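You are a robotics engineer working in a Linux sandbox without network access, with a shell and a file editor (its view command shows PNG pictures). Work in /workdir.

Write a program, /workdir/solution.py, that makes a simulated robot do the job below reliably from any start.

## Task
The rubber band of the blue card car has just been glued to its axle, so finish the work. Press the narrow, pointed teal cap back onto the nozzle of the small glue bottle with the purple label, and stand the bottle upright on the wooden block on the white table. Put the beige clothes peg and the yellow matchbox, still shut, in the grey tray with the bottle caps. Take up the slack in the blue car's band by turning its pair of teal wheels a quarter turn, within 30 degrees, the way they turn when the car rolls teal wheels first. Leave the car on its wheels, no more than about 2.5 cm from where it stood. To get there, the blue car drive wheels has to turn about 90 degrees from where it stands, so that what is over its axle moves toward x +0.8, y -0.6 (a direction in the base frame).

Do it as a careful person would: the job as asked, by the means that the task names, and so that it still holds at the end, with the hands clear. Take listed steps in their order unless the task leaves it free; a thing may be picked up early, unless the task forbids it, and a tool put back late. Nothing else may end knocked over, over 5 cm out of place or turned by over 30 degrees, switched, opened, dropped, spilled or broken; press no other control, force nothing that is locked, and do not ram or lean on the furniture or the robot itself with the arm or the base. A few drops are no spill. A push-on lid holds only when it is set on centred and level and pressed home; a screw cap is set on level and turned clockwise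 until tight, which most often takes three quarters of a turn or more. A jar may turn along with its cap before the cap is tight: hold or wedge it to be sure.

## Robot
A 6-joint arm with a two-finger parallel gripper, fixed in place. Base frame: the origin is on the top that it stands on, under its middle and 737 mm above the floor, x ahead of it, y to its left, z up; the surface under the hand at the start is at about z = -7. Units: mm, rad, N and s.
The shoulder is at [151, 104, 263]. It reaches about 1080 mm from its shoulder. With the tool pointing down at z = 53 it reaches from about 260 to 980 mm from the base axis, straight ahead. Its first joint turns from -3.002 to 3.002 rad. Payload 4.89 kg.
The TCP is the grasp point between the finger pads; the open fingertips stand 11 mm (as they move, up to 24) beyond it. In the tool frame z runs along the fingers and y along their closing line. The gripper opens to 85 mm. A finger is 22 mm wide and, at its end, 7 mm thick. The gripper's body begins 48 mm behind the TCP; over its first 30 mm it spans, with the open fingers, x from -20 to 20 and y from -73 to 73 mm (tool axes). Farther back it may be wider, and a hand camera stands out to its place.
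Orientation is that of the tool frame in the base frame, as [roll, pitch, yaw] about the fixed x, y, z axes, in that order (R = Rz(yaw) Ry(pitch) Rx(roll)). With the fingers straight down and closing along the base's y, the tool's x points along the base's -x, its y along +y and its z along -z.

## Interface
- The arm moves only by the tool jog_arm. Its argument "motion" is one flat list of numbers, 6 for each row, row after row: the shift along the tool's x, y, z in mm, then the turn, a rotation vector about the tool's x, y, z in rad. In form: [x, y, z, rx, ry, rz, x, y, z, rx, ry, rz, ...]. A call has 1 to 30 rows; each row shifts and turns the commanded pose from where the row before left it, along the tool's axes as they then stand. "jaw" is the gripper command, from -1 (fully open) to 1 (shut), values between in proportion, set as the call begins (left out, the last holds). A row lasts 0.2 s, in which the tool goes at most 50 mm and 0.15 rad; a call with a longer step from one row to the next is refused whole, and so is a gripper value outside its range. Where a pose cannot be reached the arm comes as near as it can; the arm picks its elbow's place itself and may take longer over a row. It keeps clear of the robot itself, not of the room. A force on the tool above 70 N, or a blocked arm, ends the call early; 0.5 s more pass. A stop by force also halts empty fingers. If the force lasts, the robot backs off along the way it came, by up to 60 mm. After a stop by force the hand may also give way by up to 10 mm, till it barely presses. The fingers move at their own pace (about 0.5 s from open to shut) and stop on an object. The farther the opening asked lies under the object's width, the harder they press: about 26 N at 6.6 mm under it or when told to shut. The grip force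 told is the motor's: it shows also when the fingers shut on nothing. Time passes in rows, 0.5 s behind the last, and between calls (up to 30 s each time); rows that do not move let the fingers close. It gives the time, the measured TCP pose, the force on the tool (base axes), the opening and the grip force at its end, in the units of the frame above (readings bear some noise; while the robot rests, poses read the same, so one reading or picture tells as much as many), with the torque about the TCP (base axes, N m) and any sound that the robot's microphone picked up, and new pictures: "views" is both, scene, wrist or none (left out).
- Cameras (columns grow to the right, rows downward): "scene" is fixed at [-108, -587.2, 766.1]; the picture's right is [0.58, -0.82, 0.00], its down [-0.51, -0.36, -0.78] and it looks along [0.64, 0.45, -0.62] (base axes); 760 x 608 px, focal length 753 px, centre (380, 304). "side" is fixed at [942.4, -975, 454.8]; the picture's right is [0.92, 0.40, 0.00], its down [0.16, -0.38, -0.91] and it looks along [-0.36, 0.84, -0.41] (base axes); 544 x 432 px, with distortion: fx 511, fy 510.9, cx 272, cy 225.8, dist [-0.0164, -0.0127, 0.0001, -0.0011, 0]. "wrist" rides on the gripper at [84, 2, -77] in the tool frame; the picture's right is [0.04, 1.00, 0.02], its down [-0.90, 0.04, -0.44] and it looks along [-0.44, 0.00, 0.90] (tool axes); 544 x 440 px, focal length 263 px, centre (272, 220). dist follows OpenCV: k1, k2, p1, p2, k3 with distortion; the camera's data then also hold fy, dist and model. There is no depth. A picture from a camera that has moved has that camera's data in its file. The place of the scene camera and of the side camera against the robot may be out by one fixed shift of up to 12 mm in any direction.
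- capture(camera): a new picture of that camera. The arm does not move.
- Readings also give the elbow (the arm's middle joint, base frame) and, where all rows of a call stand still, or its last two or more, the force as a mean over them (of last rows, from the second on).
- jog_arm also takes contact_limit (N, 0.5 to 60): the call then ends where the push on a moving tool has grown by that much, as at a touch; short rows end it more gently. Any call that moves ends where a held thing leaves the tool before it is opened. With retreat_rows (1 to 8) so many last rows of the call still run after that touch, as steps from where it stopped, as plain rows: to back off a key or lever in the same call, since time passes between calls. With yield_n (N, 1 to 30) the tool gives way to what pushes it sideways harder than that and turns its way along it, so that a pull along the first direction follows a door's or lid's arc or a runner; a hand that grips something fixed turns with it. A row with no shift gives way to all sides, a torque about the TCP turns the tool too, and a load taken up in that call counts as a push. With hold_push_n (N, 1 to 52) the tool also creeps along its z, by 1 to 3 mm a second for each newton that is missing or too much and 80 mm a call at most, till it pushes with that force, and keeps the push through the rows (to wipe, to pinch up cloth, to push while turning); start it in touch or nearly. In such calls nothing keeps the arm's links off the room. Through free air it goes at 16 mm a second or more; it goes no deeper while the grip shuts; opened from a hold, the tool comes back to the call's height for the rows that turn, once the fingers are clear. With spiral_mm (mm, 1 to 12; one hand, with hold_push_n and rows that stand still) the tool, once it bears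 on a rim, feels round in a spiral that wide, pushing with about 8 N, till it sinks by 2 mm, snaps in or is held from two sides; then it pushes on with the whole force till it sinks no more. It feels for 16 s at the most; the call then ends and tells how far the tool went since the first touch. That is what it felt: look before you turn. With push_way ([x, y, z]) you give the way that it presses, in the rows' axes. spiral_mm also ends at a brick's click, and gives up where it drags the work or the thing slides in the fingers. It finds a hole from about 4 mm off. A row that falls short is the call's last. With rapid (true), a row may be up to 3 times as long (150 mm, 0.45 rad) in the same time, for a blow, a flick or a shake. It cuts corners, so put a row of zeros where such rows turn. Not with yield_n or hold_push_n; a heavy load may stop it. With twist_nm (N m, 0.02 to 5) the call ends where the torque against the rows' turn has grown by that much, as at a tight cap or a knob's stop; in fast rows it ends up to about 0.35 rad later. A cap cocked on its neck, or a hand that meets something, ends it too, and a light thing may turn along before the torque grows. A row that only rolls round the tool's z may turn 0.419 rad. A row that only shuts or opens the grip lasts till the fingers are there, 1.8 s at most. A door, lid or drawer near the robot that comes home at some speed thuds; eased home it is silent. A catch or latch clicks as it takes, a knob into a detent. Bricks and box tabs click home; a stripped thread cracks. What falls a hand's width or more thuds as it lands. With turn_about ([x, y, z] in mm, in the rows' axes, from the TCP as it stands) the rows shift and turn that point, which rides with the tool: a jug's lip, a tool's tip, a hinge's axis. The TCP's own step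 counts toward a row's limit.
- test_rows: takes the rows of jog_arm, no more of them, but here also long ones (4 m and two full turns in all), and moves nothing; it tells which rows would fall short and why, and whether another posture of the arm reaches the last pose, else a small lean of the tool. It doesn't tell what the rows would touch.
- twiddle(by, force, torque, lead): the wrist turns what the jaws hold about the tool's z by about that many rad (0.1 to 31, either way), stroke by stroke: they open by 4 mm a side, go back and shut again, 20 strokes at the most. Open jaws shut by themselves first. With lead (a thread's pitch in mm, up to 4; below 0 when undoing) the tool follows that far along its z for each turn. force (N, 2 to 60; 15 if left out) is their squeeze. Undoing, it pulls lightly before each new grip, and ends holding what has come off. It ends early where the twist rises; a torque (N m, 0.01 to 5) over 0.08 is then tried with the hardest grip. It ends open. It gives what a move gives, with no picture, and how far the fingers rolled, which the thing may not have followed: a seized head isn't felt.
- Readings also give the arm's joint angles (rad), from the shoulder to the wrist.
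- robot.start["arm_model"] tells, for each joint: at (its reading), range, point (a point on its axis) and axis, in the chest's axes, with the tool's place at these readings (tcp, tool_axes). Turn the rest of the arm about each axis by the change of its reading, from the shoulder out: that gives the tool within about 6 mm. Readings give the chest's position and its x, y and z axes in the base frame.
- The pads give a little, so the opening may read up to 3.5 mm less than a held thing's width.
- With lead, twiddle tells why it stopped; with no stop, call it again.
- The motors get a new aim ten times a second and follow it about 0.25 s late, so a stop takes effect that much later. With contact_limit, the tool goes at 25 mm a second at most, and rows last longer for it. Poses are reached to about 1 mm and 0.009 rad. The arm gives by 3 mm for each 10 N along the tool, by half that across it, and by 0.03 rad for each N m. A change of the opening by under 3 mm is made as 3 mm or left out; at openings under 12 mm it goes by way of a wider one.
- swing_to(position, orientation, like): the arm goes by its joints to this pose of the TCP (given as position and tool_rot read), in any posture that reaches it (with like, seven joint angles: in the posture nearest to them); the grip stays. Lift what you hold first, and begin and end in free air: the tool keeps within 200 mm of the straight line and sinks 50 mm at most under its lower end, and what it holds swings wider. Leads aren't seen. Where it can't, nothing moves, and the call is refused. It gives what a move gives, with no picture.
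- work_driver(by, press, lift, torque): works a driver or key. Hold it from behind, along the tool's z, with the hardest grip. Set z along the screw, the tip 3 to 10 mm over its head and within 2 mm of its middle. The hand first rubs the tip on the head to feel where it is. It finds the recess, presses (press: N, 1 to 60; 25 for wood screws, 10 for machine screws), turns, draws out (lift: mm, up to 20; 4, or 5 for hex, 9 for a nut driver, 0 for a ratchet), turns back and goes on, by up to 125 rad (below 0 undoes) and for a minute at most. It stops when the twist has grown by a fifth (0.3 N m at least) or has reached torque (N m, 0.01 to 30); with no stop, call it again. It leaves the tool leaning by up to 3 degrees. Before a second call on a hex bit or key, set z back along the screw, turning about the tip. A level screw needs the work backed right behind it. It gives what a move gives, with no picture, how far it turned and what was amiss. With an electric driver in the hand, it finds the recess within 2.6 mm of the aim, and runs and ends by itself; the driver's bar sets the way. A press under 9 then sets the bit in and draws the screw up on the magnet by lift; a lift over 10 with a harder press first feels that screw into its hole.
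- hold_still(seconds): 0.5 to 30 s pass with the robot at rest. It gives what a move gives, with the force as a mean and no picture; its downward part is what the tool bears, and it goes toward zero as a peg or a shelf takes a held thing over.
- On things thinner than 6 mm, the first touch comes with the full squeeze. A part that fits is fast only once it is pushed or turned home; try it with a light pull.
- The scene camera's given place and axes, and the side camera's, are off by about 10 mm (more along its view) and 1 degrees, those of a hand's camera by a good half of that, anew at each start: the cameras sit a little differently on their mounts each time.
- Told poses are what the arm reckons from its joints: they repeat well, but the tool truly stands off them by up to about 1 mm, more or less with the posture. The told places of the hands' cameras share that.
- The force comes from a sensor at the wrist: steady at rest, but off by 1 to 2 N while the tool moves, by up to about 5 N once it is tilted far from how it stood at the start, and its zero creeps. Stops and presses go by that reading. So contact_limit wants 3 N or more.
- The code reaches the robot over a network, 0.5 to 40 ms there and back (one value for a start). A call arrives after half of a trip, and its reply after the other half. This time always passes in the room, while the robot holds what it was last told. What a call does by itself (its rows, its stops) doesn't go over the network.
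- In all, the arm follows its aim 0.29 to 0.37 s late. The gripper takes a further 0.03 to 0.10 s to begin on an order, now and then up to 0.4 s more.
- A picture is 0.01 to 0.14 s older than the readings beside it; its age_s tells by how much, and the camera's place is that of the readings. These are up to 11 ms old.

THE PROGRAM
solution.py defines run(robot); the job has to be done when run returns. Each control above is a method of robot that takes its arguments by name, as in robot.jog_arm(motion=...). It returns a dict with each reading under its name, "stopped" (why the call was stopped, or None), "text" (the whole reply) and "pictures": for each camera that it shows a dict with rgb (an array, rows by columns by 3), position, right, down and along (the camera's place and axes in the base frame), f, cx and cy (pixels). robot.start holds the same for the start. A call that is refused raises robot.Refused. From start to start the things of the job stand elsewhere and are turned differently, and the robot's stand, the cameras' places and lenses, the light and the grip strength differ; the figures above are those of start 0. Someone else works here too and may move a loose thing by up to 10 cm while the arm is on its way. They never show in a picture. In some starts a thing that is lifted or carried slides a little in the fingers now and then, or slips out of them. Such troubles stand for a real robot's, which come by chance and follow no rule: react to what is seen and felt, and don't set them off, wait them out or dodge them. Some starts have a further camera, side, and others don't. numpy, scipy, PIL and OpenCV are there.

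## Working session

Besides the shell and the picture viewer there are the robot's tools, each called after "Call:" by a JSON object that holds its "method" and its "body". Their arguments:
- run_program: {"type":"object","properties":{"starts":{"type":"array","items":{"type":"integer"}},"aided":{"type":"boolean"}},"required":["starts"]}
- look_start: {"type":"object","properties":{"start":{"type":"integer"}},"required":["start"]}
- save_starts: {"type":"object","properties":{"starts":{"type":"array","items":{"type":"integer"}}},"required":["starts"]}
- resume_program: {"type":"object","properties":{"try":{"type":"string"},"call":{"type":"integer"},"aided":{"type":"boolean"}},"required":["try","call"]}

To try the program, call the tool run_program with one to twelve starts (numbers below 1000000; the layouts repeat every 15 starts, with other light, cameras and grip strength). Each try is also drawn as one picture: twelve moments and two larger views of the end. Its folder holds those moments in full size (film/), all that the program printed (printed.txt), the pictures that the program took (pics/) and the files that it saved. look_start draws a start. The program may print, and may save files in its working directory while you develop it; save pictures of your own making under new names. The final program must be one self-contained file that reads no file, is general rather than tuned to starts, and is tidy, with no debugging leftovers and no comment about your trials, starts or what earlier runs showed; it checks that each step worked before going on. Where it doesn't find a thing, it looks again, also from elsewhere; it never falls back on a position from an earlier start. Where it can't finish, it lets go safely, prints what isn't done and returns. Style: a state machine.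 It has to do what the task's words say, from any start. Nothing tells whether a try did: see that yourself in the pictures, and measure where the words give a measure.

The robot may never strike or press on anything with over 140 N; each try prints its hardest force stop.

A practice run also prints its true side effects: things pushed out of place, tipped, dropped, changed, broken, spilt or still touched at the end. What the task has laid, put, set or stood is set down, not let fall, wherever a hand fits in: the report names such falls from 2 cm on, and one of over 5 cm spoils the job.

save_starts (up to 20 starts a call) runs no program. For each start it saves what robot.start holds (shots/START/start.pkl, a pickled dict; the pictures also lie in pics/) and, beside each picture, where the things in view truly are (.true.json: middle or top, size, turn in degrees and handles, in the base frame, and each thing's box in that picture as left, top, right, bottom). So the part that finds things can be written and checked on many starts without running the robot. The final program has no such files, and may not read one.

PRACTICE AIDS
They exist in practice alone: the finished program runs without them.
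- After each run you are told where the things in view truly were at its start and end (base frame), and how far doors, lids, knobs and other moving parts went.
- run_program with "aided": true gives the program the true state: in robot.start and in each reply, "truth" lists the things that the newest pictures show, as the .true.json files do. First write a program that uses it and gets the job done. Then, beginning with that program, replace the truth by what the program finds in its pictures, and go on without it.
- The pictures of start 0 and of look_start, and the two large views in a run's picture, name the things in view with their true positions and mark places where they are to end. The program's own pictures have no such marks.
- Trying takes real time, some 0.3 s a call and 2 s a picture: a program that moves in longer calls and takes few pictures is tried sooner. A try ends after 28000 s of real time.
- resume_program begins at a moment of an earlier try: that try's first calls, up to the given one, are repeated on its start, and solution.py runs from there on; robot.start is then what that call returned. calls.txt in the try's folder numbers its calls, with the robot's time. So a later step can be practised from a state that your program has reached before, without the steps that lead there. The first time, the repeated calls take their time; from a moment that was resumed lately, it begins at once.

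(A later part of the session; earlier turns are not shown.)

```bash
cd /workdir && cat src/b_view.py src/c_fit.py
```

```text
# ---------------------------------------------------------------- pictures

def box_corners(low, high):
    return np.array([[x, y, z] for x in (low[0], high[0]) for y in (low[1], high[1])
                     for z in (low[2], high[2])], float)


def gripper_parts(gap):
    """Corners of the gripper's convex parts in the tool frame."""
    tip, inner = tip_length(gap), gap / 2
    finger = [box_corners((-11, inner, tip - 40), (11, inner + 8, tip)),
              box_corners((-8, inner, tip - 50), (8, inner + 14, tip - 14)),
              np.vstack([box_corners((-19, inner, tip - 52), (19, inner + 16, tip - 38)),
                         box_corners((-19, 6, -80), (19, 73, -62)),
                         box_corners((-14, 50, tip - 75), (14, 64 + gap / 9, tip - 80 + gap / 2.6))])]
    return finger + [part * [1, -1, 1] for part in finger] + [box_corners((-30, -38, -80), (30, 38, -48))]


class View:
    """A picture with the place of its camera, and the hand if the camera rides on it."""

    def __init__(self, picture, tool=None, mount=np.zeros(6)):
        self.picture, self.tool = picture, tool
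        self.rgb = np.asarray(picture["rgb"], np.uint8)
        self.focal = float(picture["f"])
        self.centre = np.array([picture["cx"], picture["cy"]], float) - 0.5
        self.position = np.array(picture["position"], float)
        self.axes = np.array([picture["right"], picture["down"], picture["along"]], float)
        if tool is not None:
            tool_axes = tool[1]
            self.position = self.position + tool_axes @ mount[:3]
            self.axes = self.axes @ Rotation.from_rotvec(tool_axes @ mount[3:]).as_matrix().T
        if "dist" in picture:
            lens = np.array([[self.focal, 0, self.centre[0]], [0, picture["fy"], self.centre[1]], [0, 0, 1]])
            ideal = lens.copy()
            ideal[1, 1] = self.focal
            self.rgb = cv2.undistort(self.rgb, lens, np.array(picture["dist"], float), None, ideal)

    def project(self, points):
        local = (points - self.position) @ self.axes.T
        return local[..., :2] / np.maximum(local[..., 2:], 1.0) * self.focal + self.centre

    def rays(self, pixels):
        flat = (np.asarray(pixels, float) - self.centre) / self.focal
        rays = np.concatenate([flat, np.ones_like(flat[..., :1])], -1) @ self.axes
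        return rays / np.linalg.norm(rays, axis=-1, keepdims=True)

    def cast(self, pixels, z):
        """Where the pixels' rays meet the level plane at z."""
        rays = self.rays(pixels)
        return self.position + rays * (z - self.position[2]) / np.minimum(rays[..., 2:], -0.02)

    def grain(self, point):
        """Millimetres per pixel at a point."""
        return max((point - self.position) @ self.axes[2], 1.0) / self.focal

    def outline(self, points):
        """Mask of the convex hull of the points."""
        mask = np.zeros(self.rgb.shape[:2], np.uint8)
        pixels = np.clip(self.project(points), -5000, 5000).round().astype(np.int32)
        return cv2.fillConvexPoly(mask, cv2.convexHull(pixels), 1) > 0

    def sample(self, image, points):
        """The image's values at a grid of points, zero outside the picture."""
        pixels = np.clip(self.project(points), -9, 9999).astype(np.float32)
        return cv2.remap(image.astype(np.float32), pixels, None, cv2.INTER_LINEAR)

    @cached_property
    def clear(self):
        """Pixels that the gripper does not cover."""
        covered = np.zeros(self.rgb.shape[:2], bool)
        if self.tool is not None:
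            point, axes, gap = self.tool
            for part in gripper_parts(gap):
                covered |= self.outline(part @ axes.T + point)
        covered[[0, -1]] = covered[:, [0, -1]] = True
        return ~ndimage.binary_dilation(covered, iterations=2)

    @cached_property
    def balanced(self):
        """The picture scaled so that the white table is (1, 1, 1)."""
        image = cv2.GaussianBlur(self.rgb.astype(np.float32), (0, 0), 0.6) + 1
        pixels = image[self.clear][::7]
        level = pixels.mean(1)
        pixels = pixels[(level >= np.percentile(level, 35)) & (level <= np.percentile(level, 85))]
        tint = np.median(pixels / pixels.mean(1, keepdims=True), 0)
        return image / (tint * np.median(pixels)).astype(np.float32)

    @cached_property
    def hsv(self):
        return cv2.split(cv2.cvtColor(self.balanced, cv2.COLOR_RGB2HSV))

    @cached_property
    def vividness(self):
        """Saturation, damped in the dark, which light and shade hardly change."""
        _, saturation, value = self.hsv
        return saturation * value / (value + 0.12)

    @cached_property
    def shade(self):
        return np.log(self.hsv[2])

    @cached_property
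    def bare(self):
        """Pixels that show nothing but the table: pale, even and not very dark."""
        smooth = cv2.GaussianBlur(self.shade, (0, 0), 0.8)
        detail = np.abs(smooth - cv2.medianBlur(smooth, 5)) + np.abs(smooth - cv2.GaussianBlur(smooth, (0, 0), 1.5))
        covered = (self.vividness > 0.17) | (self.hsv[2] < 0.33) | (detail > 0.045)
        return self.clear & ~morph(covered & self.clear, cv2.MORPH_CLOSE, 3)


def level_grid(centre, half, cell, z):
    """Points of a level square around centre; rows run along y, columns along x."""
    steps = np.arange(-half, half + cell / 2, cell)
    x, y = np.meshgrid(centre[0] + steps, centre[1] + steps)
    return np.stack([x, y, np.full_like(x, z)], -1)


def match_marks(views, centre, table):
    """Pairs of pixels that show the same coloured corner in two views."""
    half, cell = 420.0, 1.2
    grid = level_grid(centre, half, cell, table)
    plans = [np.clip(view.sample(view.vividness, grid) * 330 - 25, 0, 255).astype(np.uint8) for view in views]
    usable = []
    for view in views:
        steep = np.linalg.norm(grid - view.position, axis=-1) < 1.7 * (view.position[2] - table)
        seen = view.sample(ndimage.binary_erosion(view.clear, iterations=14), grid) > 0.5
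        usable.append(cv2.erode((steep & seen).astype(np.uint8), np.ones((15, 15), np.uint8)))
    flow = dict(winSize=(15, 15), maxLevel=3)
    matches = []
    for second in range(len(views)):
        for first in range(second):
            marks = cv2.goodFeaturesToTrack(plans[first], 90, 0.01, 7, mask=usable[first] & usable[second],
                                            blockSize=5)
            if marks is None:
                continue
            there, found, error = cv2.calcOpticalFlowPyrLK(plans[first], plans[second], marks, None, **flow)
            back, _, _ = cv2.calcOpticalFlowPyrLK(plans[second], plans[first], there, None, **flow)
            good = (found[:, 0] > 0) & (np.linalg.norm(back - marks, axis=2)[:, 0] < 0.4) & (error[:, 0] < 14)
            if good.any():
                points = [np.c_[cells[good, 0] * cell + grid[0, 0, :2], np.full(good.sum(), table)]
                          for cells in (marks, there)]
                matches.append((first, second, views[first].project(points[0]), views[second].project(points[1])))
    return matches


def steepest_rise(places, profile):
    slope = ndimage.gaussian_filter1d(profile, 3, order=1)
    peaks, _ = ndimage.label(slope > 0.6 * slope.max())
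    weights = (slope - 0.6 * slope.max()) * (peaks == peaks[slope.argmax()]) + 1e-12
    return float(weights @ places / weights.sum())


def fingertip_corners(views):
    """Tool-frame places at which the outer corners of the open fingertips appear."""
    view = views[0]
    point, axes, gap = view.tool
    shade = np.median([other.hsv[2] for other in views], 0)
    outward, onward = np.arange(gap / 2 + 2, gap / 2 + 12, 0.1), np.arange(0, 15, 0.1)
    corners = []
    for side in (1, -1):
        y, z = np.meshgrid(outward * side, onward)
        face = view.sample(shade, np.stack([np.full_like(y, FINGER_WIDTH / 2), y, z], -1) @ axes.T + point)
        end = max(steepest_rise(onward, face[:, :25].mean(1)), 2.0)
        edge = steepest_rise(outward, face[(onward > end - 5) & (onward < end - 1.5)].mean(0))
        corners.append([FINGER_WIDTH / 2, side * edge, end])
    return np.array(corners)


def calibrate_mount(views, matches):
    """The hand camera's shift and turn against its told place.

    Rays to the same mark have to meet, and the open fingertips have to appear where they are.
    """
    point, axes, gap = views[0].tool
    corners = np.array([[FINGER_WIDTH / 2, side * (gap / 2 + 6.6), 8.45] for side in (1, -1)]) @ axes.T + point
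    spread = np.array([6.0, 6.0, 6.0, 0.012, 0.012, 0.012])

    def mounted(mount):
        return [View(view.picture, view.tool, mount) for view in views]

    def errors(mount, tips):
        moved, misses = mounted(mount), []
        for first, second, here, there in matches:
            normal = np.cross(moved[first].rays(here), moved[second].rays(there))
            base = moved[second].position - moved[first].position
            misses.append(normal @ base / (np.linalg.norm(normal, axis=1) + 1e-9))
        fingers = [] if tips is None else np.tile(0.15 * (moved[0].project(corners) - tips).ravel(), 300)
        return np.concatenate([*misses, fingers, 0.3 * mount / spread])

    mount, tips = np.zeros(6), None
    for tolerance in (3.0, 1.0, 0.7, 0.4):
        if tolerance < 1.0:
            moved = mounted(mount)
            tips = moved[0].project(fingertip_corners(moved) @ axes.T + point)
        mount = least_squares(errors, mount, args=(tips,), x_scale=spread, loss="cauchy", f_scale=tolerance).x
    return mount


# ---------------------------------------------------------------- outlines

@dataclass(frozen=True)
class Colour:
    """Hues (degrees) and least saturation of single pixels, and the ranges for a whole patch."""
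    hues: tuple
    least: float
    patch_hues: tuple
    patch_saturations: tuple

    def mask(self, view):
        hue, saturation, value = view.hsv
        return ((hue >= self.hues[0]) & (hue <= self.hues[1])
                & (saturation > self.least) & (saturation * value > 0.028))

    def suits(self, blob):
        hue, saturation = blob.tone
        return (self.patch_hues[0] <= hue <= self.patch_hues[1]
                and self.patch_saturations[0] <= saturation <= self.patch_saturations[1])


CAP_TEAL = Colour((167, 208), 0.22, (173, 201), (0.3, 0.76))
WHEEL_TEAL = Colour((144, 184), 0.25, (148, 180), (0.3, 1.0))
PURPLE = Colour((238, 300), 0.09, (247, 280), (0.12, 0.62))
WOOD = Colour((20, 49), 0.19, (26, 46), (0.22, 0.6))
YELLOW = Colour((37, 66), 0.38, (40, 58), (0.48, 1.0))
BLUE = Colour((224, 256), 0.3, (231, 250), (0.42, 1.0))

COMPASS = np.array([heading(angle)[:2] for angle in np.linspace(0, 2 * np.pi, 32, endpoint=False)])


def morph(mask, operation, radius):
    width = 2 * int(round(radius)) + 1
    kernel = cv2.getStructuringElement(cv2.MORPH_ELLIPSE, (width, width))
    return cv2.morphologyEx(mask.astype(np.uint8), operation, kernel) > 0


def split(mask, radius):
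    """Cut a mask apart wherever a disc of that radius does not pass."""
    cores, _ = ndimage.label(morph(ndimage.binary_fill_holes(mask), cv2.MORPH_ERODE, radius))
    distance, nearest = ndimage.distance_transform_edt(cores == 0, return_indices=True)
    owner = cores[tuple(nearest)] * (distance < 1.5 * radius + 1)
    return mask & (owner > 0) & (ndimage.minimum_filter(owner, 3) == ndimage.maximum_filter(owner, 3))


class Blob:
    """A patch of a picture, and the rectangle that it covers on the level plane at z."""

    def __init__(self, view, contour, z):
        self.view, self.pixels = view, contour.reshape(-1, 2)
        self.area = cv2.contourArea(contour) + cv2.arcLength(contour, True) / 2
        self.extent = (self.pixels @ COMPASS.T).max(0) + 0.25
        centre, sides, angle = cv2.minAreaRect(view.cast(self.pixels, z)[:, :2].astype(np.float32))
        self.centre = at(centre, z)
        self.grain = view.grain(self.centre)
        self.length, self.width = max(sides) + self.grain, min(sides) + self.grain
        self.yaw = np.radians(angle) + (np.pi / 2 if sides[1] > sides[0] else 0.0)

    @cached_property
    def tone(self):
        """Hue and saturation of the patch's more vivid half."""
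        inside = cv2.fillPoly(np.zeros(self.view.rgb.shape[:2], np.uint8), [self.pixels], 1) > 0
        vividness = self.view.vividness[inside]
        colour = np.median(self.view.balanced[inside][vividness >= np.median(vividness)], 0)
        return cv2.cvtColor(colour[None, None], cv2.COLOR_RGB2HSV)[0, 0, :2]


def blobs_of(view, mask, z, lengths):
    contours, _ = cv2.findContours(mask.astype(np.uint8), cv2.RETR_LIST, cv2.CHAIN_APPROX_SIMPLE)
    blobs = [Blob(view, contour, z) for contour in contours if cv2.contourArea(contour, True) <= -8]
    return [blob for blob in blobs if lengths[0] <= blob.length <= lengths[1] and blob.grain < 3.2]


def sightings(views, colour, z, lengths, tidy=lambda view, mask: morph(mask, cv2.MORPH_CLOSE, 1)):
    """Groups of patches of this colour and length, one from each view, that lie at one place."""
    found = [[blob for blob in blobs_of(view, tidy(view, colour.mask(view)), z, lengths) if colour.suits(blob)]
             for view in views]
    for blob in found[0] if all(found) else []:
        group = [min(blobs, key=lambda other: apart(other.centre, blob.centre)) for blobs in found]
        if all(apart(other.centre, blob.centre) < 50 for other in group):
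            yield group


def fit_outline(blobs, shape, guess, spread):
    """Fit a convex shape(parameters, view) to blobs, with the parameters held near their guess.

    Gives the parameters and a misfit that is about 1 or less for the right thing.
    """
    guess, spread = np.array(guess, float), np.array(spread, float)

    def errors(steps):
        parameters = guess + steps * spread
        gaps = [((blob.view.project(shape(parameters, blob.view)) @ COMPASS.T).max(0) - blob.extent)
                / np.hypot(0.8, 0.6 / blob.grain) for blob in blobs]
        return np.r_[np.concatenate(gaps), 2 * steps]

    fit = least_squares(errors, np.zeros(len(guess)), max_nfev=30, ftol=1e-4)
    parameters = guess + fit.x * spread
    hulls = [cv2.convexHull(blob.view.project(shape(parameters, blob.view)).astype(np.float32)) for blob in blobs]
    filled = min(blob.area / max(cv2.contourArea(hull), 1.0) for blob, hull in zip(blobs, hulls))
    outline = np.mean(fit.fun[:-len(guess)] ** 2)
    return parameters, float(np.sqrt(outline + fit.x @ fit.x / 6) + 6 * max(0.0, 0.6 - filled))


def lathe(profile, foot, axis, scale=1.0):
    """Points on the rings (height, radius) of a round thing."""
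    across = np.cross(axis, UP if abs(axis[2]) < 0.7 else heading(0.0))
    across /= np.linalg.norm(across)
    ring = COMPASS @ np.array([across, np.cross(axis, across)])
    return np.concatenate([foot + scale * (height * axis + radius * ring) for height, radius in profile])
```

```bash
cd /workdir && cat src/d_things.py src/e_room.py src/x_debug.py; cat ed.py; cat tr.sh; ls runs | tail -20
```

```text
# ---------------------------------------------------------------- the things

# Usual sizes; each fit finds the actual one.
CAP_PROFILE = ((0.0, 7.2), (9.7, 7.0), (28.2, 5.6))
CAP_SIZE = np.array([16.0, 16.0, 29.0])
BOTTLE_SIZE = np.array([22.0, 22.0, 68.0])
CAP_SEAT = 43.0
LABEL_HEIGHTS, LABEL_RADIUS = (4.8, 29.2), 10.9
BLOCK_SIZE = np.array([89.0, 69.0, 22.0])
PEG_SIZE, PEG_TAPER = np.array([67.5, 15.2, 10.0]), 0.27
MATCHBOX_SIZE = np.array([53.0, 37.0, 15.0])
CHASSIS_SIZE = np.array([87.0, 42.0, 19.5])
WHEEL_RADIUS = 14.55
TRAY_SIZE, TRAY_FLOOR = np.array([195.0, 125.0, 20.0]), 4.0
BOTTLE_CAP_SIZE = np.array([30.0, 30.0, 11.5])
UNIT_BOX = box_corners((-0.5, -0.5, 0.0), (0.5, 0.5, 1.0))


@dataclass(frozen=True)
class Thing:
    """A thing as seen: the middle of its underside, and its size along yaw, across and up.

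    A thing that does not rest on its usual face has fallen; yaw then points from base to top.
    """
    foot: np.ndarray
    yaw: float
    size: np.ndarray
    scale: float
    misfit: float
    fallen: bool = False
    taper: float = 0.0

    @property
    def top(self):
        return self.foot[2] + self.size[2]

    def local(self, points):
        return (points - self.foot) @ turned(self.yaw)

    def inset(self, points):
        """How far the points lie inside the footprint, which is round if as long as it is wide."""
        local = np.abs(self.local(points)[..., :2])
        if self.size[0] == self.size[1]:
            return self.size[0] / 2 - np.linalg.norm(local, axis=-1)
        excess = local - self.size[:2] / 2
        return -np.minimum(excess.max(-1), 0) - np.linalg.norm(np.maximum(excess, 0), axis=-1)

    def covers(self, points, margin=0.0):
        """Which of the points lie over the footprint or within margin of it."""
        reach = self.size[:2].max() + abs(margin)
        near = (np.abs(points[..., 0] - self.foot[0]) < reach) & (np.abs(points[..., 1] - self.foot[1]) < reach)
        near[near] = self.inset(points[near]) > -margin
        return near

    def shows(self, colour, views):
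        """Whether most of its top has that colour in all the views."""
        grid = level_grid(self.foot, 60, 1.0, self.top - 2)
        core = self.covers(grid, -2.0)
        return core.any() and all(view.sample(colour.mask(view), grid)[core].mean() > 0.6 for view in views)

    def corners(self, margin=0.0):
        return UNIT_BOX * (self.size + [2 * margin, 2 * margin, 0]) @ turned(self.yaw).T + self.foot

    def hull(self):
        """Points over its underside and round its top edge."""
        ring = COMPASS if self.size[0] == self.size[1] else COMPASS / np.abs(COMPASS).max(1, keepdims=True)
        points = [[x / 2, y / 2 * (1 - self.taper * x), z] for x, y in ring for z in (0.0, 1.0)]
        points += [[x / 5, y / 5, 0.0] for x, y in ring[::4]]
        return np.array(points) * self.size @ turned(self.yaw).T + self.foot


def fit_thing(blobs, table, shape, size, yaw=0.0, fallen=False):
    """Fit shape(foot, yaw, scale, view): on the table, unless several views show that it rests higher."""
    def fit(guess, rise):
        return fit_outline(blobs, lambda p, view: shape(p[:3], p[3], p[4], view), guess, [25.0, 25.0, rise, 2.0, 0.06])

    best, misfit = fit([*at(blobs[0].centre, table), yaw, 1.0], 0.3)
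    if len(blobs) > 1:
        raised, other_misfit = fit([*best[:4], 1.0], 30.0)
        if raised[2] > table + 8 and other_misfit < misfit:
            best, misfit = raised, other_misfit
    return Thing(best[:3], best[3], size * best[4], best[4], misfit, fallen)


def find_cap(views, table):
    def standing(foot, yaw, scale, view):
        return lathe(CAP_PROFILE, foot, UP, scale)

    def lying(foot, yaw, scale, view):
        base = foot + scale * (CAP_SIZE[0] / 2 * UP - CAP_SIZE[2] / 2 * heading(yaw))
        return lathe(CAP_PROFILE, base, turned(yaw, -0.05)[:, 0], scale)

    for blobs in sightings(views, CAP_TEAL, table + 12, (11, 75)):
        yield fit_thing(blobs, table, standing, CAP_SIZE)
        for yaw in (blobs[0].yaw, blobs[0].yaw + np.pi):
            yield fit_thing(blobs, table, lying, CAP_SIZE[::-1], yaw, fallen=True)


def label_points(base, axis, scale, view):
    """The edges of that part of the bottle's label which faces the camera."""
    sideways = np.cross(axis, view.position - base)
    distance = np.linalg.norm(sideways) + 1e-6
    angles = np.linspace(-1, 1, 15)[:, None] * (np.arccos(min(LABEL_RADIUS * scale / distance, 0.9)) - 0.39)
    arc = (np.cos(angles) * np.cross(sideways, axis) + np.sin(angles) * sideways) * LABEL_RADIUS / distance
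    return np.concatenate([base + scale * (height * axis + arc) for height in LABEL_HEIGHTS])


def find_bottle(views, table):
    def standing(foot, yaw, scale, view):
        return label_points(foot, UP, scale, view)

    def lying(middle, yaw, scale, view):
        base = middle + scale * (LABEL_RADIUS * UP - np.mean(LABEL_HEIGHTS) * heading(yaw))
        return label_points(base, heading(yaw), scale, view)

    def neck_shows(label, yaw):
        along, across = np.meshgrid(np.arange(18.0, 50.0), np.arange(-12.0, 13.0))
        strip = np.stack([along, across, np.full_like(along, LABEL_RADIUS)], -1) @ turned(yaw).T + label.foot
        return sum(np.abs(np.diff(view.sample(view.balanced, strip), axis=0)).mean() for view in views)

    def tidy(view, mask):
        return morph(morph(mask, cv2.MORPH_OPEN, 1), cv2.MORPH_CLOSE, 3)

    for blobs in sightings(views, PURPLE, table + 14, (12, 80), tidy):
        yield fit_thing(blobs, table, standing, BOTTLE_SIZE)
        for yaw in blobs[0].yaw + np.arange(4) * np.pi / 4:
            label = fit_thing(blobs, table, lying, BOTTLE_SIZE[::-1], yaw, fallen=True)
            yaw = max((label.yaw, label.yaw + np.pi), key=lambda way: neck_shows(label, way))
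            onward = label.scale * (BOTTLE_SIZE[2] / 2 - np.mean(LABEL_HEIGHTS))
            yield replace(label, foot=label.foot + onward * heading(yaw), yaw=yaw, misfit=label.misfit + 0.2)


def solid(size, taper=0.0):
    """The shape of a box that narrows along its length."""
    corners = UNIT_BOX * size
    corners[:, 1] *= 1 - taper * np.sign(corners[:, 0])
    return lambda foot, yaw, scale, view: scale * corners @ turned(yaw).T + foot


def face(size, axis):
    """The shape of whichever of a box's two faces across that axis is nearer to the camera."""
    def shape(foot, yaw, scale, view):
        corners = solid(size)(foot, yaw, scale, view)
        faces = corners[UNIT_BOX[:, axis] > 0.1], corners[UNIT_BOX[:, axis] < 0.1]
        return min(faces, key=lambda points: np.linalg.norm(points.mean(0) - view.position))
    return shape


def pixels_for(view, table, length):
    """About how many pixels a length on the table takes up."""
    return length * view.focal / (1.15 * (view.position[2] - table))


def find_block(views, table):
    def tidy(view, mask):
        mask = morph(mask, cv2.MORPH_CLOSE, 1)
        bottle = morph(PURPLE.mask(view) | CAP_TEAL.mask(view), cv2.MORPH_OPEN, 1)
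        whole = ndimage.binary_fill_holes(mask | morph(bottle, cv2.MORPH_DILATE, pixels_for(view, table, 9)))
        core = morph(whole, cv2.MORPH_OPEN, pixels_for(view, table, 13))
        return morph(mask & morph(core, cv2.MORPH_DILATE, pixels_for(view, table, 5)), cv2.MORPH_CLOSE,
                     pixels_for(view, table, 18))

    for blobs in sightings(views, WOOD, table + 15, (65, 150), tidy):
        for yaw in (blobs[0].yaw, blobs[0].yaw + np.pi / 2):
            yield fit_thing(blobs, table, solid(BLOCK_SIZE), BLOCK_SIZE, yaw)


def find_peg(views, table):
    def without_neighbours(view, mask):
        bulky = morph(mask, cv2.MORPH_OPEN, pixels_for(view, table, 18))
        others = morph(bulky | (view.vividness > 0.56), cv2.MORPH_DILATE, 2)
        return morph(mask & ~others, cv2.MORPH_CLOSE, 1)

    def without_sticks(view, mask):
        mask = without_neighbours(view, mask)
        return mask & morph(morph(mask, cv2.MORPH_OPEN, pixels_for(view, table, 2.5)), cv2.MORPH_DILATE, 2)

    on_edge = PEG_SIZE[[0, 2, 1]]
    for tidy in (without_neighbours, without_sticks):
        for blobs in sightings(views, WOOD, table + 6, (48, 100), tidy):
            for yaw in (blobs[0].yaw, blobs[0].yaw + np.pi):
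                yield replace(fit_thing(blobs, table, solid(PEG_SIZE, PEG_TAPER), PEG_SIZE, yaw), taper=PEG_TAPER)
            yield fit_thing(blobs, table, solid(on_edge), on_edge, blobs[0].yaw)


def find_matchbox(views, table):
    def whole(view, mask):
        return morph(mask, cv2.MORPH_CLOSE, 2)

    def without_neighbours(view, mask):
        mask = morph(mask & (view.hsv[1] > 0.48), cv2.MORPH_CLOSE, 1)
        return split(morph(mask, cv2.MORPH_OPEN, 1), pixels_for(view, table, 11))

    for tidy in (whole, without_neighbours):
        for blobs in sightings(views, YELLOW, table + 15, (35, 110), tidy):
            for yaw in (blobs[0].yaw, blobs[0].yaw + np.pi / 2):
                yield fit_thing(blobs, table, face(MATCHBOX_SIZE, 2), MATCHBOX_SIZE, yaw)
                for size in (MATCHBOX_SIZE[[0, 2, 1]], MATCHBOX_SIZE[[1, 2, 0]]):
                    on_edge = fit_thing(blobs, table, face(size, 1), size, yaw, fallen=True)
                    yield replace(on_edge, misfit=on_edge.misfit + 0.3)


def find_car(views, table):
    """The blue chassis; its yaw points to the teal wheels."""
    def tidy(view, mask):
        return morph(morph(mask, cv2.MORPH_OPEN, 1), cv2.MORPH_CLOSE, pixels_for(view, table, 14))

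    wheels = [blobs[0].centre for blobs in sightings(views[:1], WHEEL_TEAL, table + WHEEL_RADIUS, (14, 60))]
    for blobs in sightings(views, BLUE, table + CHASSIS_SIZE[2], (60, 120), tidy):
        car = fit_thing(blobs, table, face(CHASSIS_SIZE, 2), CHASSIS_SIZE, blobs[0].yaw)
        ahead = [car.local(wheel)[0] for wheel in wheels if 30 < apart(wheel, car.foot) < 72]
        if ahead and abs(np.mean(ahead)) > 25:
            yield replace(car, yaw=car.yaw + (np.pi if np.mean(ahead) < 0 else 0.0))


def find_tray(views, table):
    """A dark, cool grey rectangle around a cluster of coloured bottle caps."""
    last, rim = views[-1], table + TRAY_SIZE[2]
    discs = blobs_of(last, morph(last.vividness > 0.3, cv2.MORPH_CLOSE, 1), table + 10, (20, 190))
    caps = np.array([blob.centre for blob in discs if 16 < blob.width < 125
                     for _ in range(1 + int(blob.length / 55))]).reshape(-1, 3)
    standpoint = np.mean([view.position for view in views], 0)
    run = np.linspace(-0.8, 0.8, 14)
    normals = np.repeat([[1.0, 0, 0], [-1, 0, 0], [0, 1, 0], [0, -1, 0]], len(run), 0)
    border = (normals + np.tile(run, 4)[:, None] * normals[:, [1, 0, 2]]) * TRAY_SIZE / 2
    paleness = {view: view.shade + 8 * np.clip(view.balanced[..., 0] / view.balanced[..., 1] - 1, -0.1, 0.0)
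                for view in views}

    def contrast(view, trials, depth):
        """The far side counts little: there the tray merges with its shadow on the wall."""
        axes = Rotation.from_euler("z", trials[:, 2:3]).as_matrix().transpose(0, 2, 1)
        middles = np.c_[trials[:, :2], np.full(len(trials), rim)][:, None]
        outer, inner = [(border * trials[:, 3, None, None] + side * normals) @ axes + middles
                        for side in (depth, -depth)]
        seen = view.sample(view.clear, outer) * view.sample(view.clear, inner)
        step = np.tanh((view.sample(paleness[view], outer) - view.sample(paleness[view], inner)) / 1.2)
        weights = 1 - 0.85 * np.maximum(normals @ axes @ heading(bearing(middles[0, 0] - standpoint)), 0)
        return np.average(np.where(seen > 0.99, step, 0.2), 1, weights)

    seeds = []
    for cap in caps:
        cluster = caps[np.linalg.norm(caps - cap, axis=1) < 110]
        if len(cluster) >= 3 and all(apart(cluster.mean(0), seed) > 30 for seed in seeds):
            seeds.append(cluster.mean(0))
    for seed in seeds:
        best = np.array([seed[0], seed[1], 0.0, 1.0])
        for reach, counts, depth in (((50, 50, 1.5, 0.04), (11, 11, 24, 2), 11.0),
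                                     ((12, 12, 0.12, 0.1), (7, 7, 7, 7), 6.0),
                                     ((5, 5, 0.05, 0.05), (7, 7, 7, 7), 3.0),
                                     ((2, 2, 0.02, 0.02), (5, 5, 5, 5), 2.0)):
            steps = np.meshgrid(*[np.linspace(-far, far, count) for far, count in zip(reach, counts)])
            trials = best + np.stack(steps, -1).reshape(-1, 4)
            best = trials[sum(contrast(view, trials, depth) for view in views).argmax()]
        clarity = np.mean([contrast(view, best[None], 6.0) for view in views])
        tray = Thing(at(best, table), best[2], TRAY_SIZE * best[3], best[3], 0.6 / max(clarity, 0.01))
        floor = last.outline(tray.corners(-8.0)) & last.clear
        if np.sum(tray.inset(caps) > 8) >= 3 and floor.any() and np.mean(last.vividness[floor] < 0.2) > 0.35:
            yield tray


def find_bottle_caps(views, tray):
    """The coloured or white rings on the tray's floor."""
    size = BOTTLE_CAP_SIZE * tray.scale
    grid = level_grid(tray.foot, 130, 1.0, tray.foot[2] + TRAY_FLOOR)
    inside = tray.inset(grid) > size[0] / 2 - 3
    marked = seen = 0.0
    for view in views:
        shade = view.sample(view.shade, grid + size[2] * UP)
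        bright = (cv2.morphologyEx(shade, cv2.MORPH_TOPHAT, np.ones((9, 9), np.uint8)) - 0.12) / 0.25
        vivid = (view.sample(view.vividness, grid + 0.8 * size[2] * UP) - 0.22) / 0.2
        clear = view.sample(view.clear, grid + size[2] * UP)
        marked, seen = marked + np.clip(np.maximum(bright, vivid), 0, 1) * clear, seen + clear
    radius = np.hypot(*np.mgrid[-22:23, -22:23]) - size[0] / 2
    ring, around = (radius > -3.5) & (radius < -0.5), (radius > 1.5) & (radius < 4.5)
    marked = marked * (tray.inset(grid) > 1) / np.maximum(seen, 1.0)
    match = cv2.filter2D(marked, -1, ring / ring.sum() - around / around.sum()) * inside
    peaks = (match == ndimage.maximum_filter(match, 35)) & (match > 0.44)
    return [Thing(foot, 0.0, size, tray.scale, 0.0) for foot in grid[peaks]]


def find_wall(views, place):
    """The wall behind a place on the table, by its dark seam with the table: its normal and its distance."""
    cell = 2.0
    grid = level_grid(place, 900, cell, place[2])
    seam = weight = 0.0
    for view in views:
        groove = cv2.morphologyEx(view.shade, cv2.MORPH_BLACKHAT, np.ones((9, 9), np.uint8))
        usable = morph(view.clear & ~morph(~view.bare, cv2.MORPH_OPEN, 6), cv2.MORPH_ERODE, 4)
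        trust = view.sample(usable, grid) * (400 / np.linalg.norm(grid - view.position, axis=-1)) ** 4
        seam, weight = seam + view.sample(np.minimum(groove, 0.12) - 0.03, grid) * trust, weight + trust
    seam = (seam / (weight + 0.02)).astype(np.float32)
    beyond, along = np.arange(0.0, 450.0, 1.5), np.arange(-750, 750, 8)
    lines = []
    for yaw in bearing(place) + np.arange(-1.3, 1.3, 0.007):
        points = place + beyond[:, None, None] * heading(yaw) + along[:, None] * heading(yaw + np.pi / 2)
        cells = ((points - grid[0, 0])[..., :2] / cell).astype(np.float32)
        strength = ndimage.gaussian_filter1d(cv2.remap(seam, cells, None, cv2.INTER_LINEAR).mean(1), 1.5)
        lines.append((strength.max(), yaw, beyond[strength.argmax()]))
    _, yaw, distance = max(lines)
    return heading(yaw), place @ heading(yaw) + distance


FINDERS = {"cap": find_cap, "bottle": find_bottle, "block": find_block, "peg": find_peg,
           "matchbox": find_matchbox, "car": find_car, "tray": find_tray}


def find(kind, views, table, worst=2.0):
    """The things of that kind in the views, the best match first."""
    things = []
    for thing in sorted(FINDERS[kind](views, table), key=lambda thing: thing.misfit):
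        if thing.misfit < worst and all(apart(thing.foot, other.foot) > 35 for other in things):
            things.append(thing)
    return things


# ---------------------------------------------------------------- the room

def hand_points(gap):
    """Points on those sides of the hand that could meet something, in the tool frame."""
    tip, inner = tip_length(gap), gap / 2
    knuckle = 64 + gap / 9
    finger = [(11, inner, tip), (11, inner + 3.5, tip), (11, inner + FINGER_THICKNESS, tip),
              (11, inner, tip - 18), (8, inner + 12, tip - 8), (8, inner + 14, tip - 18),
              (19, inner, tip - 38), (19, inner + 17, tip - 38), (19, (inner + 17 + knuckle) / 2, tip - 48),
              (14, knuckle, tip - 80 + gap / 3.5), (20, knuckle, tip - 100), (38, 38, -60), (38, 38, -120)]
    points = [(x * half, side * y, z) for half, y, z in finger for x in (-1, -0.5, 0, 0.5, 1) for side in (1, -1)]
    camera = [(x, y, z) for x in (58, 84, 110) for y in (-26, 0, 26) for z in (-62, -108)]
    wrist = [(*(radius * way), z) for way in COMPASS[::2] for radius, z in ((56, -125), (56, -200), (62, -320))]
    return np.array(points + camera + wrist, float)


class Room:
    """What stands on the table, as far as the pictures have shown, and the wall behind it."""

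    CELL = 3.0
    TALL = np.arange(40.0, 155.0, 15.0)

    def __init__(self, centre, table):
        self.table = table
        self.grid = level_grid(centre, 810, self.CELL, table)
        self.littered = np.ones(self.grid.shape[:2], bool)
        self.solid = np.ones((len(self.TALL), *self.littered.shape), bool)
        self.known = {}
        self.bottle_caps = []
        self.wall = np.zeros(3), np.inf

    def update(self, views, subject=None):
        """Space through which the table, thin litter or the views' subject is seen is empty."""
        bare, covered, hidden = np.zeros((3, *self.littered.shape), bool)
        for view in views:
            steep = np.linalg.norm(self.grid - view.position, axis=-1) < 2.2 * (view.position[2] - self.table)
            known = np.zeros_like(view.clear)
            for thing in self.known.values():
                if view.grain(thing.foot) * view.focal > thing.size[0]:
                    known |= view.outline(thing.corners(4.0))
            clear = morph(view.clear, cv2.MORPH_ERODE, 4)
            bare |= steep & (view.sample(view.bare, self.grid) > 0.5)
            covered |= steep & (view.sample(clear & ~view.bare & ~known, self.grid) > 0.5)
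            hidden |= steep & (view.sample(known, self.grid) > 0.5)
            others = clear & ~view.bare & ~view.outline(subject.corners(6.0)) if subject else clear & ~view.bare
            bulky = morph(morph(morph(others, cv2.MORPH_OPEN, 4), cv2.MORPH_DILATE, 9), cv2.MORPH_ERODE, 5)
            for layer, height in zip(self.solid, self.TALL):
                layer &= view.sample(clear & ~bulky, self.grid + height * UP) < 0.5
        self.littered = ~bare & (covered | self.littered & ~hidden)

    def remove(self, kind):
        if kind in self.known:
            elsewhere = ~self.known.pop(kind).covers(self.grid, 4.0)
            self.littered &= elsewhere
            self.solid &= elsewhere

    def relief(self, bulky_height):
        """How high unknown things stand: what is tall has to rise from bulky litter."""
        unknown = self.littered.copy()
        for thing in self.known.values():
            unknown &= ~thing.covers(self.grid, 6.0)
        bulky = morph(unknown, cv2.MORPH_OPEN, 2)
        relief = np.where(bulky, bulky_height, 4.0) * unknown
        support = morph(unknown, cv2.MORPH_OPEN, 3)
        overhang = morph(support, cv2.MORPH_DILATE, 23)
        for layer, height in zip(self.solid, self.TALL):
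            support = layer & overhang & morph(support, cv2.MORPH_DILATE, height / 10)
            relief[support] = np.maximum(relief[support], height + 8)
        return relief

    def heights(self, points, bulky_height, ignore=None):
        """How high things stand at a grid of points; bulky litter has at least the given height."""
        heights = self.relief(bulky_height)[cells(self.grid, points)]
        for thing in self.known.values():
            heights[thing.covers(points, 4.0)] = 0.0
        for kind, thing in [*self.known.items(), *product(["bottle caps"], self.bottle_caps)]:
            if kind != ignore:
                rim = kind == "tray"
                mask = thing.covers(points, 3.0) & ~thing.covers(points, -3.0) if rim else thing.covers(points)
                heights[mask] = np.maximum(heights[mask], thing.top - self.table)
        return heights

    def wall_gap(self, points):
        normal, distance = self.wall
        return distance - (points @ normal).max(-1)

    def holds(self, place, hub):
        """Whether a place is surely over the table: near the hub and not much farther from the wall."""
        return apart(place, hub) < 420 and (place - hub) @ self.wall[0] > -130


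def cells(grid, points):
    """Rows and columns of the cells of a level grid that lie under the points."""
    cell = grid[0, 1, 0] - grid[0, 0, 0]
    return tuple(np.clip((points[..., axis] - grid[0, 0, axis]) / cell + 0.5, 0, len(grid) - 1).astype(np.int32)
                 for axis in (1, 0))


class Surroundings:
    """Distances to whatever stands around one place, for several heights."""

    LEVELS = np.array([0.0, 5, 12, 18, 24, 33, 45, 60, 80, 100, 125, 150, 200])

    def __init__(self, room, centre, ignore=None, half=260, cell=1.0):
        self.room = room
        self.grid = level_grid(centre, half, cell, room.table)
        heights = room.heights(self.grid, 30.0, ignore)

        def depth(mask):
            return cell * np.clip(cv2.distanceTransform(mask.astype(np.uint8), cv2.DIST_L2, 5) - 0.5, 0, 99)

        self.distances = np.stack([depth(heights <= level) - depth(heights > level) for level in self.LEVELS], -1)

    def clearance(self, points, litter=False):
        """The least sideways distance of each set of points, heeding flat litter only if asked to."""
        levels = np.searchsorted(self.LEVELS, points[..., 2] - self.room.table - 2) - 1
        return self.distances[(*cells(self.grid, points), np.maximum(levels, 0 if litter else 1))].min(-1)


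# ======== dev only
import sys, pickle, time, traceback
np.set_printoptions(precision=1, suppress=True, linewidth=170)
_LOG=[]; _D=[0]; _TAG=['']; _TR=open('trace.txt','w'); _JG=open('jogs.txt','w'); _print=print; _N=[0]
def print(*a):
    s=' '.join(map(str,a))
    if s.startswith('Could') and not isinstance(sys.exc_info()[1],Setback): s+=traceback.format_exc()[-700:]
    _TR.write(s+'\n'); _TR.flush()
    if s.startswith(('Could','Not done','The job','Traceback','cpu')): _print(s if 'File' in s else f"#{_N[0]} "+s.replace('a move was stopped: stopped in','').split(';')[0])
def _f(x):
    if isinstance(x,Thing): return f"T({x.foot} y{np.degrees(wrap(x.yaw)):.0f} s{x.scale:.3f} m{x.misfit:.2f}{' FALLEN' if x.fallen else ''} w{x.size[1]:.1f})"
    if isinstance(x,Pose): return f"P({x.point} y{np.degrees(wrap(x.yaw)):.0f} p{x.pitch:.2f})"
    if isinstance(x,Load): return f"L({x.kind} g{x.gap:.1f})"
    if isinstance(x,(tuple,list)): return '('+', '.join(_f(y) for y in x)+')'
    if isinstance(x,dict): return '{'+', '.join(k+':'+_f(y) for k,y in x.items())+'}'
    if isinstance(x,(float,np.floating)): return f"{x:.2f}"
    return str(x)
def _wrap(cls,name,pre=False):
    f=getattr(cls,name)
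    def g(self,*a,**k):
        if pre: print('  '*_D[0]+f"[{self.arm.reading['t']:.0f} #{_N[0]}] {name}{_f(a)}")
        if name=='inspect': _TAG[0]=a[0]
        if name=='confirm_unmoved': _TAG[0]='check '+a[0]
        _D[0]+=pre
        try: r=f(self,*a,**k)
        finally:
            _D[0]-=pre
            if name in('inspect','confirm_unmoved'): _TAG[0]=''
        if not pre and name!='confirm_unmoved': print('  '*_D[0]+f"[{self.arm.reading['t']:.0f}|{len(_LOG)}] {name}{_f(a) if name!='plan_grasp' else ''} -> {_f(r)}"+(f" at {self.arm.point} F{self.arm.force} g{self.arm.gap:.1f} {self.arm.sounds if name=='press_cap' else ''}" if name in('touch_down','grasp','release','press_cap') else ''))
        return r
    setattr(cls,name,g)
for _n in ('inspect','plan_grasp','grasp','touch_down','feel_table','spot_in_tray','push','press_cap','cap_is_fast','confirm_unmoved'): _wrap(Job,_n)
for _n in ('survey','seat_cap','stand_bottle','stow','wind','set_aside','let_go'): _wrap(Job,_n,True)
_cap=Job.capture
def _capture(self,camera='wrist'):
    v=_cap(self,camera)
    _LOG.append(dict(tag=_TAG[0],cam=camera,pic=v.picture,p=self.arm.point,R=self.arm.axes,gap=self.arm.gap,truth=_LAST[0].get('truth'),t=self.arm.reading['t'],clear=np.packbits(v.clear)))
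    return v
Job.capture=_capture
_mv=Arm.move
def _move(self,*p,**k):
    try: return _mv(self,*p,**k)
    except Setback: print('MOVE',_f(p[-1]),_f(self.pose),self.reading['text'][:900]); raise
Arm.move=_move
_LAST=[{}]
class _Spy:
    def __init__(s,r): s.r=r; s.start=r.start; s.Refused=r.Refused
    def capture(s,**k): _N[0]+=1; _LAST[0]=s.r.capture(**k); return _LAST[0]
    def jog_arm(s,**k):
        _N[0]+=1; r=s.r.jog_arm(**k)
        _JG.write(f"#{_N[0]} t{r['t']} p{r['position']} r{r['tool_rot']} F{r.get('mean force',r['ft_force'])} M{r['moment']} g{r['finger_gap']} {r['grasp_force']} {[l for l in r['text'].splitlines() if l.startswith('heard')] or ''} {(r['stopped'] or '')[:50]}\n".replace(', ',',')); _JG.flush()
        return r
    def __getattr__(s,n): return getattr(s.r,n)
def run(robot):
    Job.ATTEMPTS=4
    job=Job(_Spy(robot)); t=time.process_time()
    try: job.run()
    except Exception: print(traceback.format_exc())
    print('cpu',round(time.process_time()-t),'pics',len(_LOG))
    pickle.dump(_LOG,open('log.pkl','wb')); np.save('mount.npy',job.mount)
    if job.room: pickle.dump(dict(table=job.room.table,wall=job.room.wall,hub=job.hub,h=job.room.heights(job.room.grid,30.).astype(np.uint8)),open('room.pkl','wb'))
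def sub(f,*pairs):
    p='/workdir/src/'+f; s=open(p).read()
    for a,b in zip(pairs[::2],pairs[1::2]):
        assert s.count(a)==1,(f,s.count(a),a[:70]); s=s.replace(a,b)
    open(p,'w').write(s)
def span(f,a,b,new):
    p='/workdir/src/'+f; s=open(p).read(); i=s.index(a); j=s.index(b,i+1) if b else len(s)
    open(p,'w').write(s[:i]+new+s[j:])
#!/bin/sh
grep -v "inspect(tray.*T(\| grasp(\|^position\|^tool_rot\|^ft_force\|^moment\|^finger_gap\|^grasp_force\|^chest\|^joints allow\|^elbow\| push(\|inspect(block.*T(" runs/$1/trace.txt | cut -c1-${2:-150}
009_start1
010_start1
011_start0
011_start1
011_start3
012_start31
012_start32
012_start34
012_start35
012_start36
012_start37
013_start38
013_start39
013_start40
013_start41
013_start42
013_start43
013_start44
013_start46
016_start39
```

```bash
cd /workdir && ./tr.sh 013_start39 170 | head -30; grep -n "snap" runs/016_start39/jogs.txt | head -3
```

```text
[0 #0] survey()
  [45|10] touch_down(P([ 349.  -116.9   20.3] y-47 p0.00)) -> 3.70 at [ 349.5 -116.9   24. ] F[-0.2  1.   0.3] g0.0 
  [47|10] feel_table() -> -0.30
[66 #28] seat_cap()
  [87|16] inspect(bottle, [ 422.7 -423.3   -0.3]) -> T([ 419.  -421.4    0.3] y0 s0.999 m1.29 w22.0)
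  [95|18] inspect(cap, [ 308.8 -214.8   -0.3]) -> T([ 308.9 -214.4   -0.3] y0 s0.935 m0.54 w15.0)
  [95|18] plan_grasp -> (P([ 308.9 -214.4   27.8] y-60 p-0.00), 34.96, 14.96)
  [120|20] touch_down(P([ 418.9 -421.2   71.4] y-64 p0.00)) -> 2.14 at [ 419.3 -421.2   73.5] F[0.1 1.1 0.5] g14.3 
[128|20] touch_down(P([ 419.  -421.4   96.8] y-64 p0.00)) -> -1.63 at [ 419.  -422.1   95.2] F[-0.3  1.1  0.4] g0.0 
[166|20] press_cap() -> State.SEAT_CAP at [ 418.5 -421.2  135.5] F[-0.3  0.7 -0.3] g0.0 []
[166 #85] seat_cap()
  [181|24] inspect(bottle, [ 419.  -421.4    0.3]) -> T([ 435.4 -434.3    0.4] y0 s1.003 m1.44 w22.1)
  [188|26] inspect(cap, [ 419.4 -421.5   45.4]) -> T([ 434.8 -432.9   42.1] y0 s0.907 m0.99 w14.5)
  [188|26] plan_grasp -> (P([ 434.8 -432.9   70.1] y-60 p-0.00), 34.51, 14.51)
  [201|29] cap_is_fast() -> False
  [212|29] touch_down(P([ 435.2 -433.9   71.6] y-63 p-0.00)) -> 1.98 at [ 436.  -434.3   73.6] F[0.  0.6 0.4] g15.7 
[220|29] touch_down(P([ 435.4 -434.3   96.1] y-62 p0.00)) -> 1.03 at [ 435.1 -434.5   97.1] F[0.4 0.9 1.1] g0.0 
[253|29] press_cap() -> State.STAND_BOTTLE at [ 436.3 -434.1  137.5] F[0.3 0.8 0.2] g0.0 ['heard: snap']
[253 #140] stand_bottle()
  [268|33] inspect(bottle, [ 435.4 -434.3    0.4]) -> T([ 436.  -433.1    0.4] y0 s0.998 m1.41 w22.0)
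  [268|33] plan_grasp -> (P([ 436.  -433.1   38.2] y-60 p-0.00), 41.96, 21.96)
  [288|35] touch_down(P([ 523.5 -369.5   58.4] y-52 p-0.00)) -> 0.93 at [ 524.1 -369.9   59.3] F[0.3 0.7 0.8] g20.8 
[291 #163] stand_bottle()
  [305|39] inspect(bottle, [ 524.1 -370.    21.4]) -> T([ 523.2 -369.6   23.2] y0 s0.939 m0.68 w20.7)
[305 #171] stow(peg)
  [315|41] spot_in_tray(L(matchbox g35.2)) -> ([302.8 385.8   3.7], 0.83, -2.30)
  [372|43] spot_in_tray(L(matchbox g35.2)) -> ([301.3 385.8   3.7], 0.70, 5.50)
  [388|45] inspect(peg, [ 607.4 -271.1   -0.3]) -> T([ 624.4 -258.8   -0.3] y-108 s0.961 m0.76 w14.6)
  [388|45] plan_grasp -> (P([ 622.9 -263.5   26.5] y-108 p-0.00), 32.60, 14.60)
  [401|46] spot_in_tray(L(peg g14.9)) -> ([257.8 420.3   3.7], 2.27, 2.30)
57:#77 t151.1 p[419.2,-420.7,91.1] r[3.135,0.007,2.032] F[0.19,0.44,43.03] M[0.11,0.05,0.01] g0.0 15.2 ['heard: snap'] 
```

```bash
cd /workdir && sed -n 36,62p runs/016_start39/jogs.txt | cut -c1-130; ls runs/013_start39; sed -n 55,88p runs/013_start39/calls.txt | cut -c1-160
```

```text
#56 t120.4 p[419.0,-420.8,72.8] r[-3.135,-0.004,2.031] F[-0.19,0.69,0.28] M[-0.07,0.01,0.01] g30.8 0.1  
#57 t122.0 p[419.0,-420.5,112.6] r[3.136,-0.003,2.032] F[0.1,1.0,0.0] M[-0.12,0.01,0.0] g30.8 0.1  
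#58 t123.1 p[419.0,-420.6,115.4] r[3.141,0.001,2.032] F[0.4,0.5,-0.5] M[-0.06,0.05,-0.01] g0.0 19.7  
#59 t124.1 p[418.9,-420.4,106.9] r[3.141,0.001,2.032] F[0.5,0.6,0.2] M[-0.06,0.06,0.01] g0.0 20.2  
#60 t125.0 p[419.1,-420.8,105.1] r[-3.135,-0.004,2.031] F[0.5,0.6,0.4] M[-0.08,0.07,0.02] g0.0 19.7  
#61 t127.8 p[419.0,-420.4,93.9] r[3.136,-0.005,2.032] F[0.3,1.5,0.9] M[-0.17,0.03,0.01] g0.0 20.8  stopped in row 12: the force on
#62 t129.3 p[419.0,-420.4,93.7] r[3.136,-0.005,2.032] F[0.22,1.67,2.86] M[-0.13,0.05,0.01] g0.0 19.9  
#63 t130.8 p[419.0,-420.4,93.4] r[3.136,-0.005,2.032] F[0.13,2.1,5.6] M[-0.12,0.03,0.01] g0.0 15.3  
#64 t132.2 p[419.4,-420.7,93.3] r[3.136,-0.005,2.032] F[-0.05,2.56,8.34] M[-0.06,0.06,0.0] g0.0 15.0  
#65 t133.7 p[418.9,-420.7,93.0] r[3.135,-0.003,2.032] F[0.66,2.71,10.43] M[-0.07,0.07,0.02] g0.0 15.3  
#66 t135.1 p[419.4,-421.1,92.9] r[3.135,-0.003,2.032] F[0.43,2.97,12.86] M[-0.01,0.07,0.0] g0.0 14.7  
#67 t136.6 p[419.2,-420.7,92.8] r[3.135,-0.003,2.032] F[0.8,3.09,15.15] M[0.0,0.09,0.01] g0.0 15.2  
#68 t138.0 p[419.0,-421.2,92.6] r[3.135,-0.003,2.032] F[0.91,3.37,17.55] M[0.04,0.06,0.01] g0.0 15.3  
#69 t139.5 p[419.3,-420.9,92.4] r[3.135,-0.002,2.032] F[0.63,3.98,22.02] M[0.04,0.11,0.01] g0.0 15.1  
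#70 t140.9 p[419.0,-420.8,92.3] r[3.134,0.0,2.031] F[1.49,2.85,24.42] M[0.05,0.07,-0.01] g0.0 15.0  
#71 t142.4 p[418.8,-421.0,92.3] r[3.134,0.002,2.031] F[1.52,2.78,26.74] M[0.04,0.07,0.01] g0.0 15.2  
#72 t143.8 p[418.9,-420.8,92.2] r[3.135,0.004,2.032] F[1.25,1.75,28.94] M[0.01,0.06,0.01] g0.0 15.1  
#73 t145.3 p[419.0,-421.0,92.2] r[3.135,0.004,2.032] F[0.53,2.02,33.35] M[0.05,0.13,0.01] g0.0 14.9  
#74 t146.7 p[419.2,-420.7,92.1] r[3.136,0.006,2.032] F[-0.15,0.98,35.85] M[-0.01,0.14,0.01] g0.0 15.3  
#75 t148.2 p[419.2,-421.2,92.1] r[3.136,0.004,2.032] F[-0.43,2.4,38.42] M[0.09,0.13,0.01] g0.0 15.0  
#76 t149.7 p[418.8,-420.9,92.0] r[3.136,0.007,2.032] F[0.18,1.04,40.4] M[0.02,0.12,0.02] g0.0 15.2  
#77 t151.1 p[419.2,-420.7,91.1] r[3.135,0.007,2.032] F[0.19,0.44,43.03] M[0.11,0.05,0.01] g0.0 15.2 ['heard: snap'] 
#78 t154.6 p[419.1,-420.6,93.9] r[3.136,-0.003,2.032] F[-0.44,0.87,0.02] M[-0.13,-0.07,0.01] g0.0 20.5  
#79 t156.2 p[419.1,-420.5,134.5] r[-3.141,0.002,2.032] F[0.1,0.8,-0.2] M[-0.1,0.0,0.0] g0.0 20.2  
#80 t158.8 p[518.7,-376.8,160.3] r[-3.14,0.0,1.344] F[-0.1,0.7,-0.4] M[-0.1,-0.02,0.0] g85.3 0.0  
#82 t163.1 p[531.4,-374.4,159.9] r[-3.14,-0.002,3.135] F[0.0,0.6,0.0] M[-0.09,0.01,0.01] g85.3 0.1  
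#84 t166.1 p[362.8,-407.1,129.8] r[3.135,0.547,2.835] F[0.2,0.0,1.6] M[0.05,0.14,0.0] g85.3 0.1  
calls.txt
film
film.png
log.pkl
mount.npy
pics
printed.txt
room.pkl
solution.py
trace.txt
55 120.1 s jog_arm
56 121.3 s jog_arm
57 123.0 s jog_arm
58 124.0 s jog_arm
59 125.1 s jog_arm
60 126.0 s jog_arm
61 128.5 s jog_arm
62 130.0 s jog_arm
63 131.4 s jog_arm
64 132.9 s jog_arm
65 134.4 s jog_arm
66 135.8 s jog_arm
67 137.3 s jog_arm
68 138.7 s jog_arm
69 140.2 s jog_arm
70 141.6 s jog_arm
71 143.1 s jog_arm
72 144.5 s jog_arm
73 146.0 s jog_arm
74 147.4 s jog_arm
75 148.9 s jog_arm
76 150.3 s jog_arm
77 151.8 s jog_arm
78 153.3 s jog_arm
79 154.7 s jog_arm
80 156.2 s jog_arm
81 157.6 s jog_arm
82 159.1 s jog_arm
83 160.5 s jog_arm
84 164.8 s jog_arm
85 166.4 s jog_arm
86 169.6 s jog_arm
87 169.7 s capture
88 173.8 s jog_arm
```

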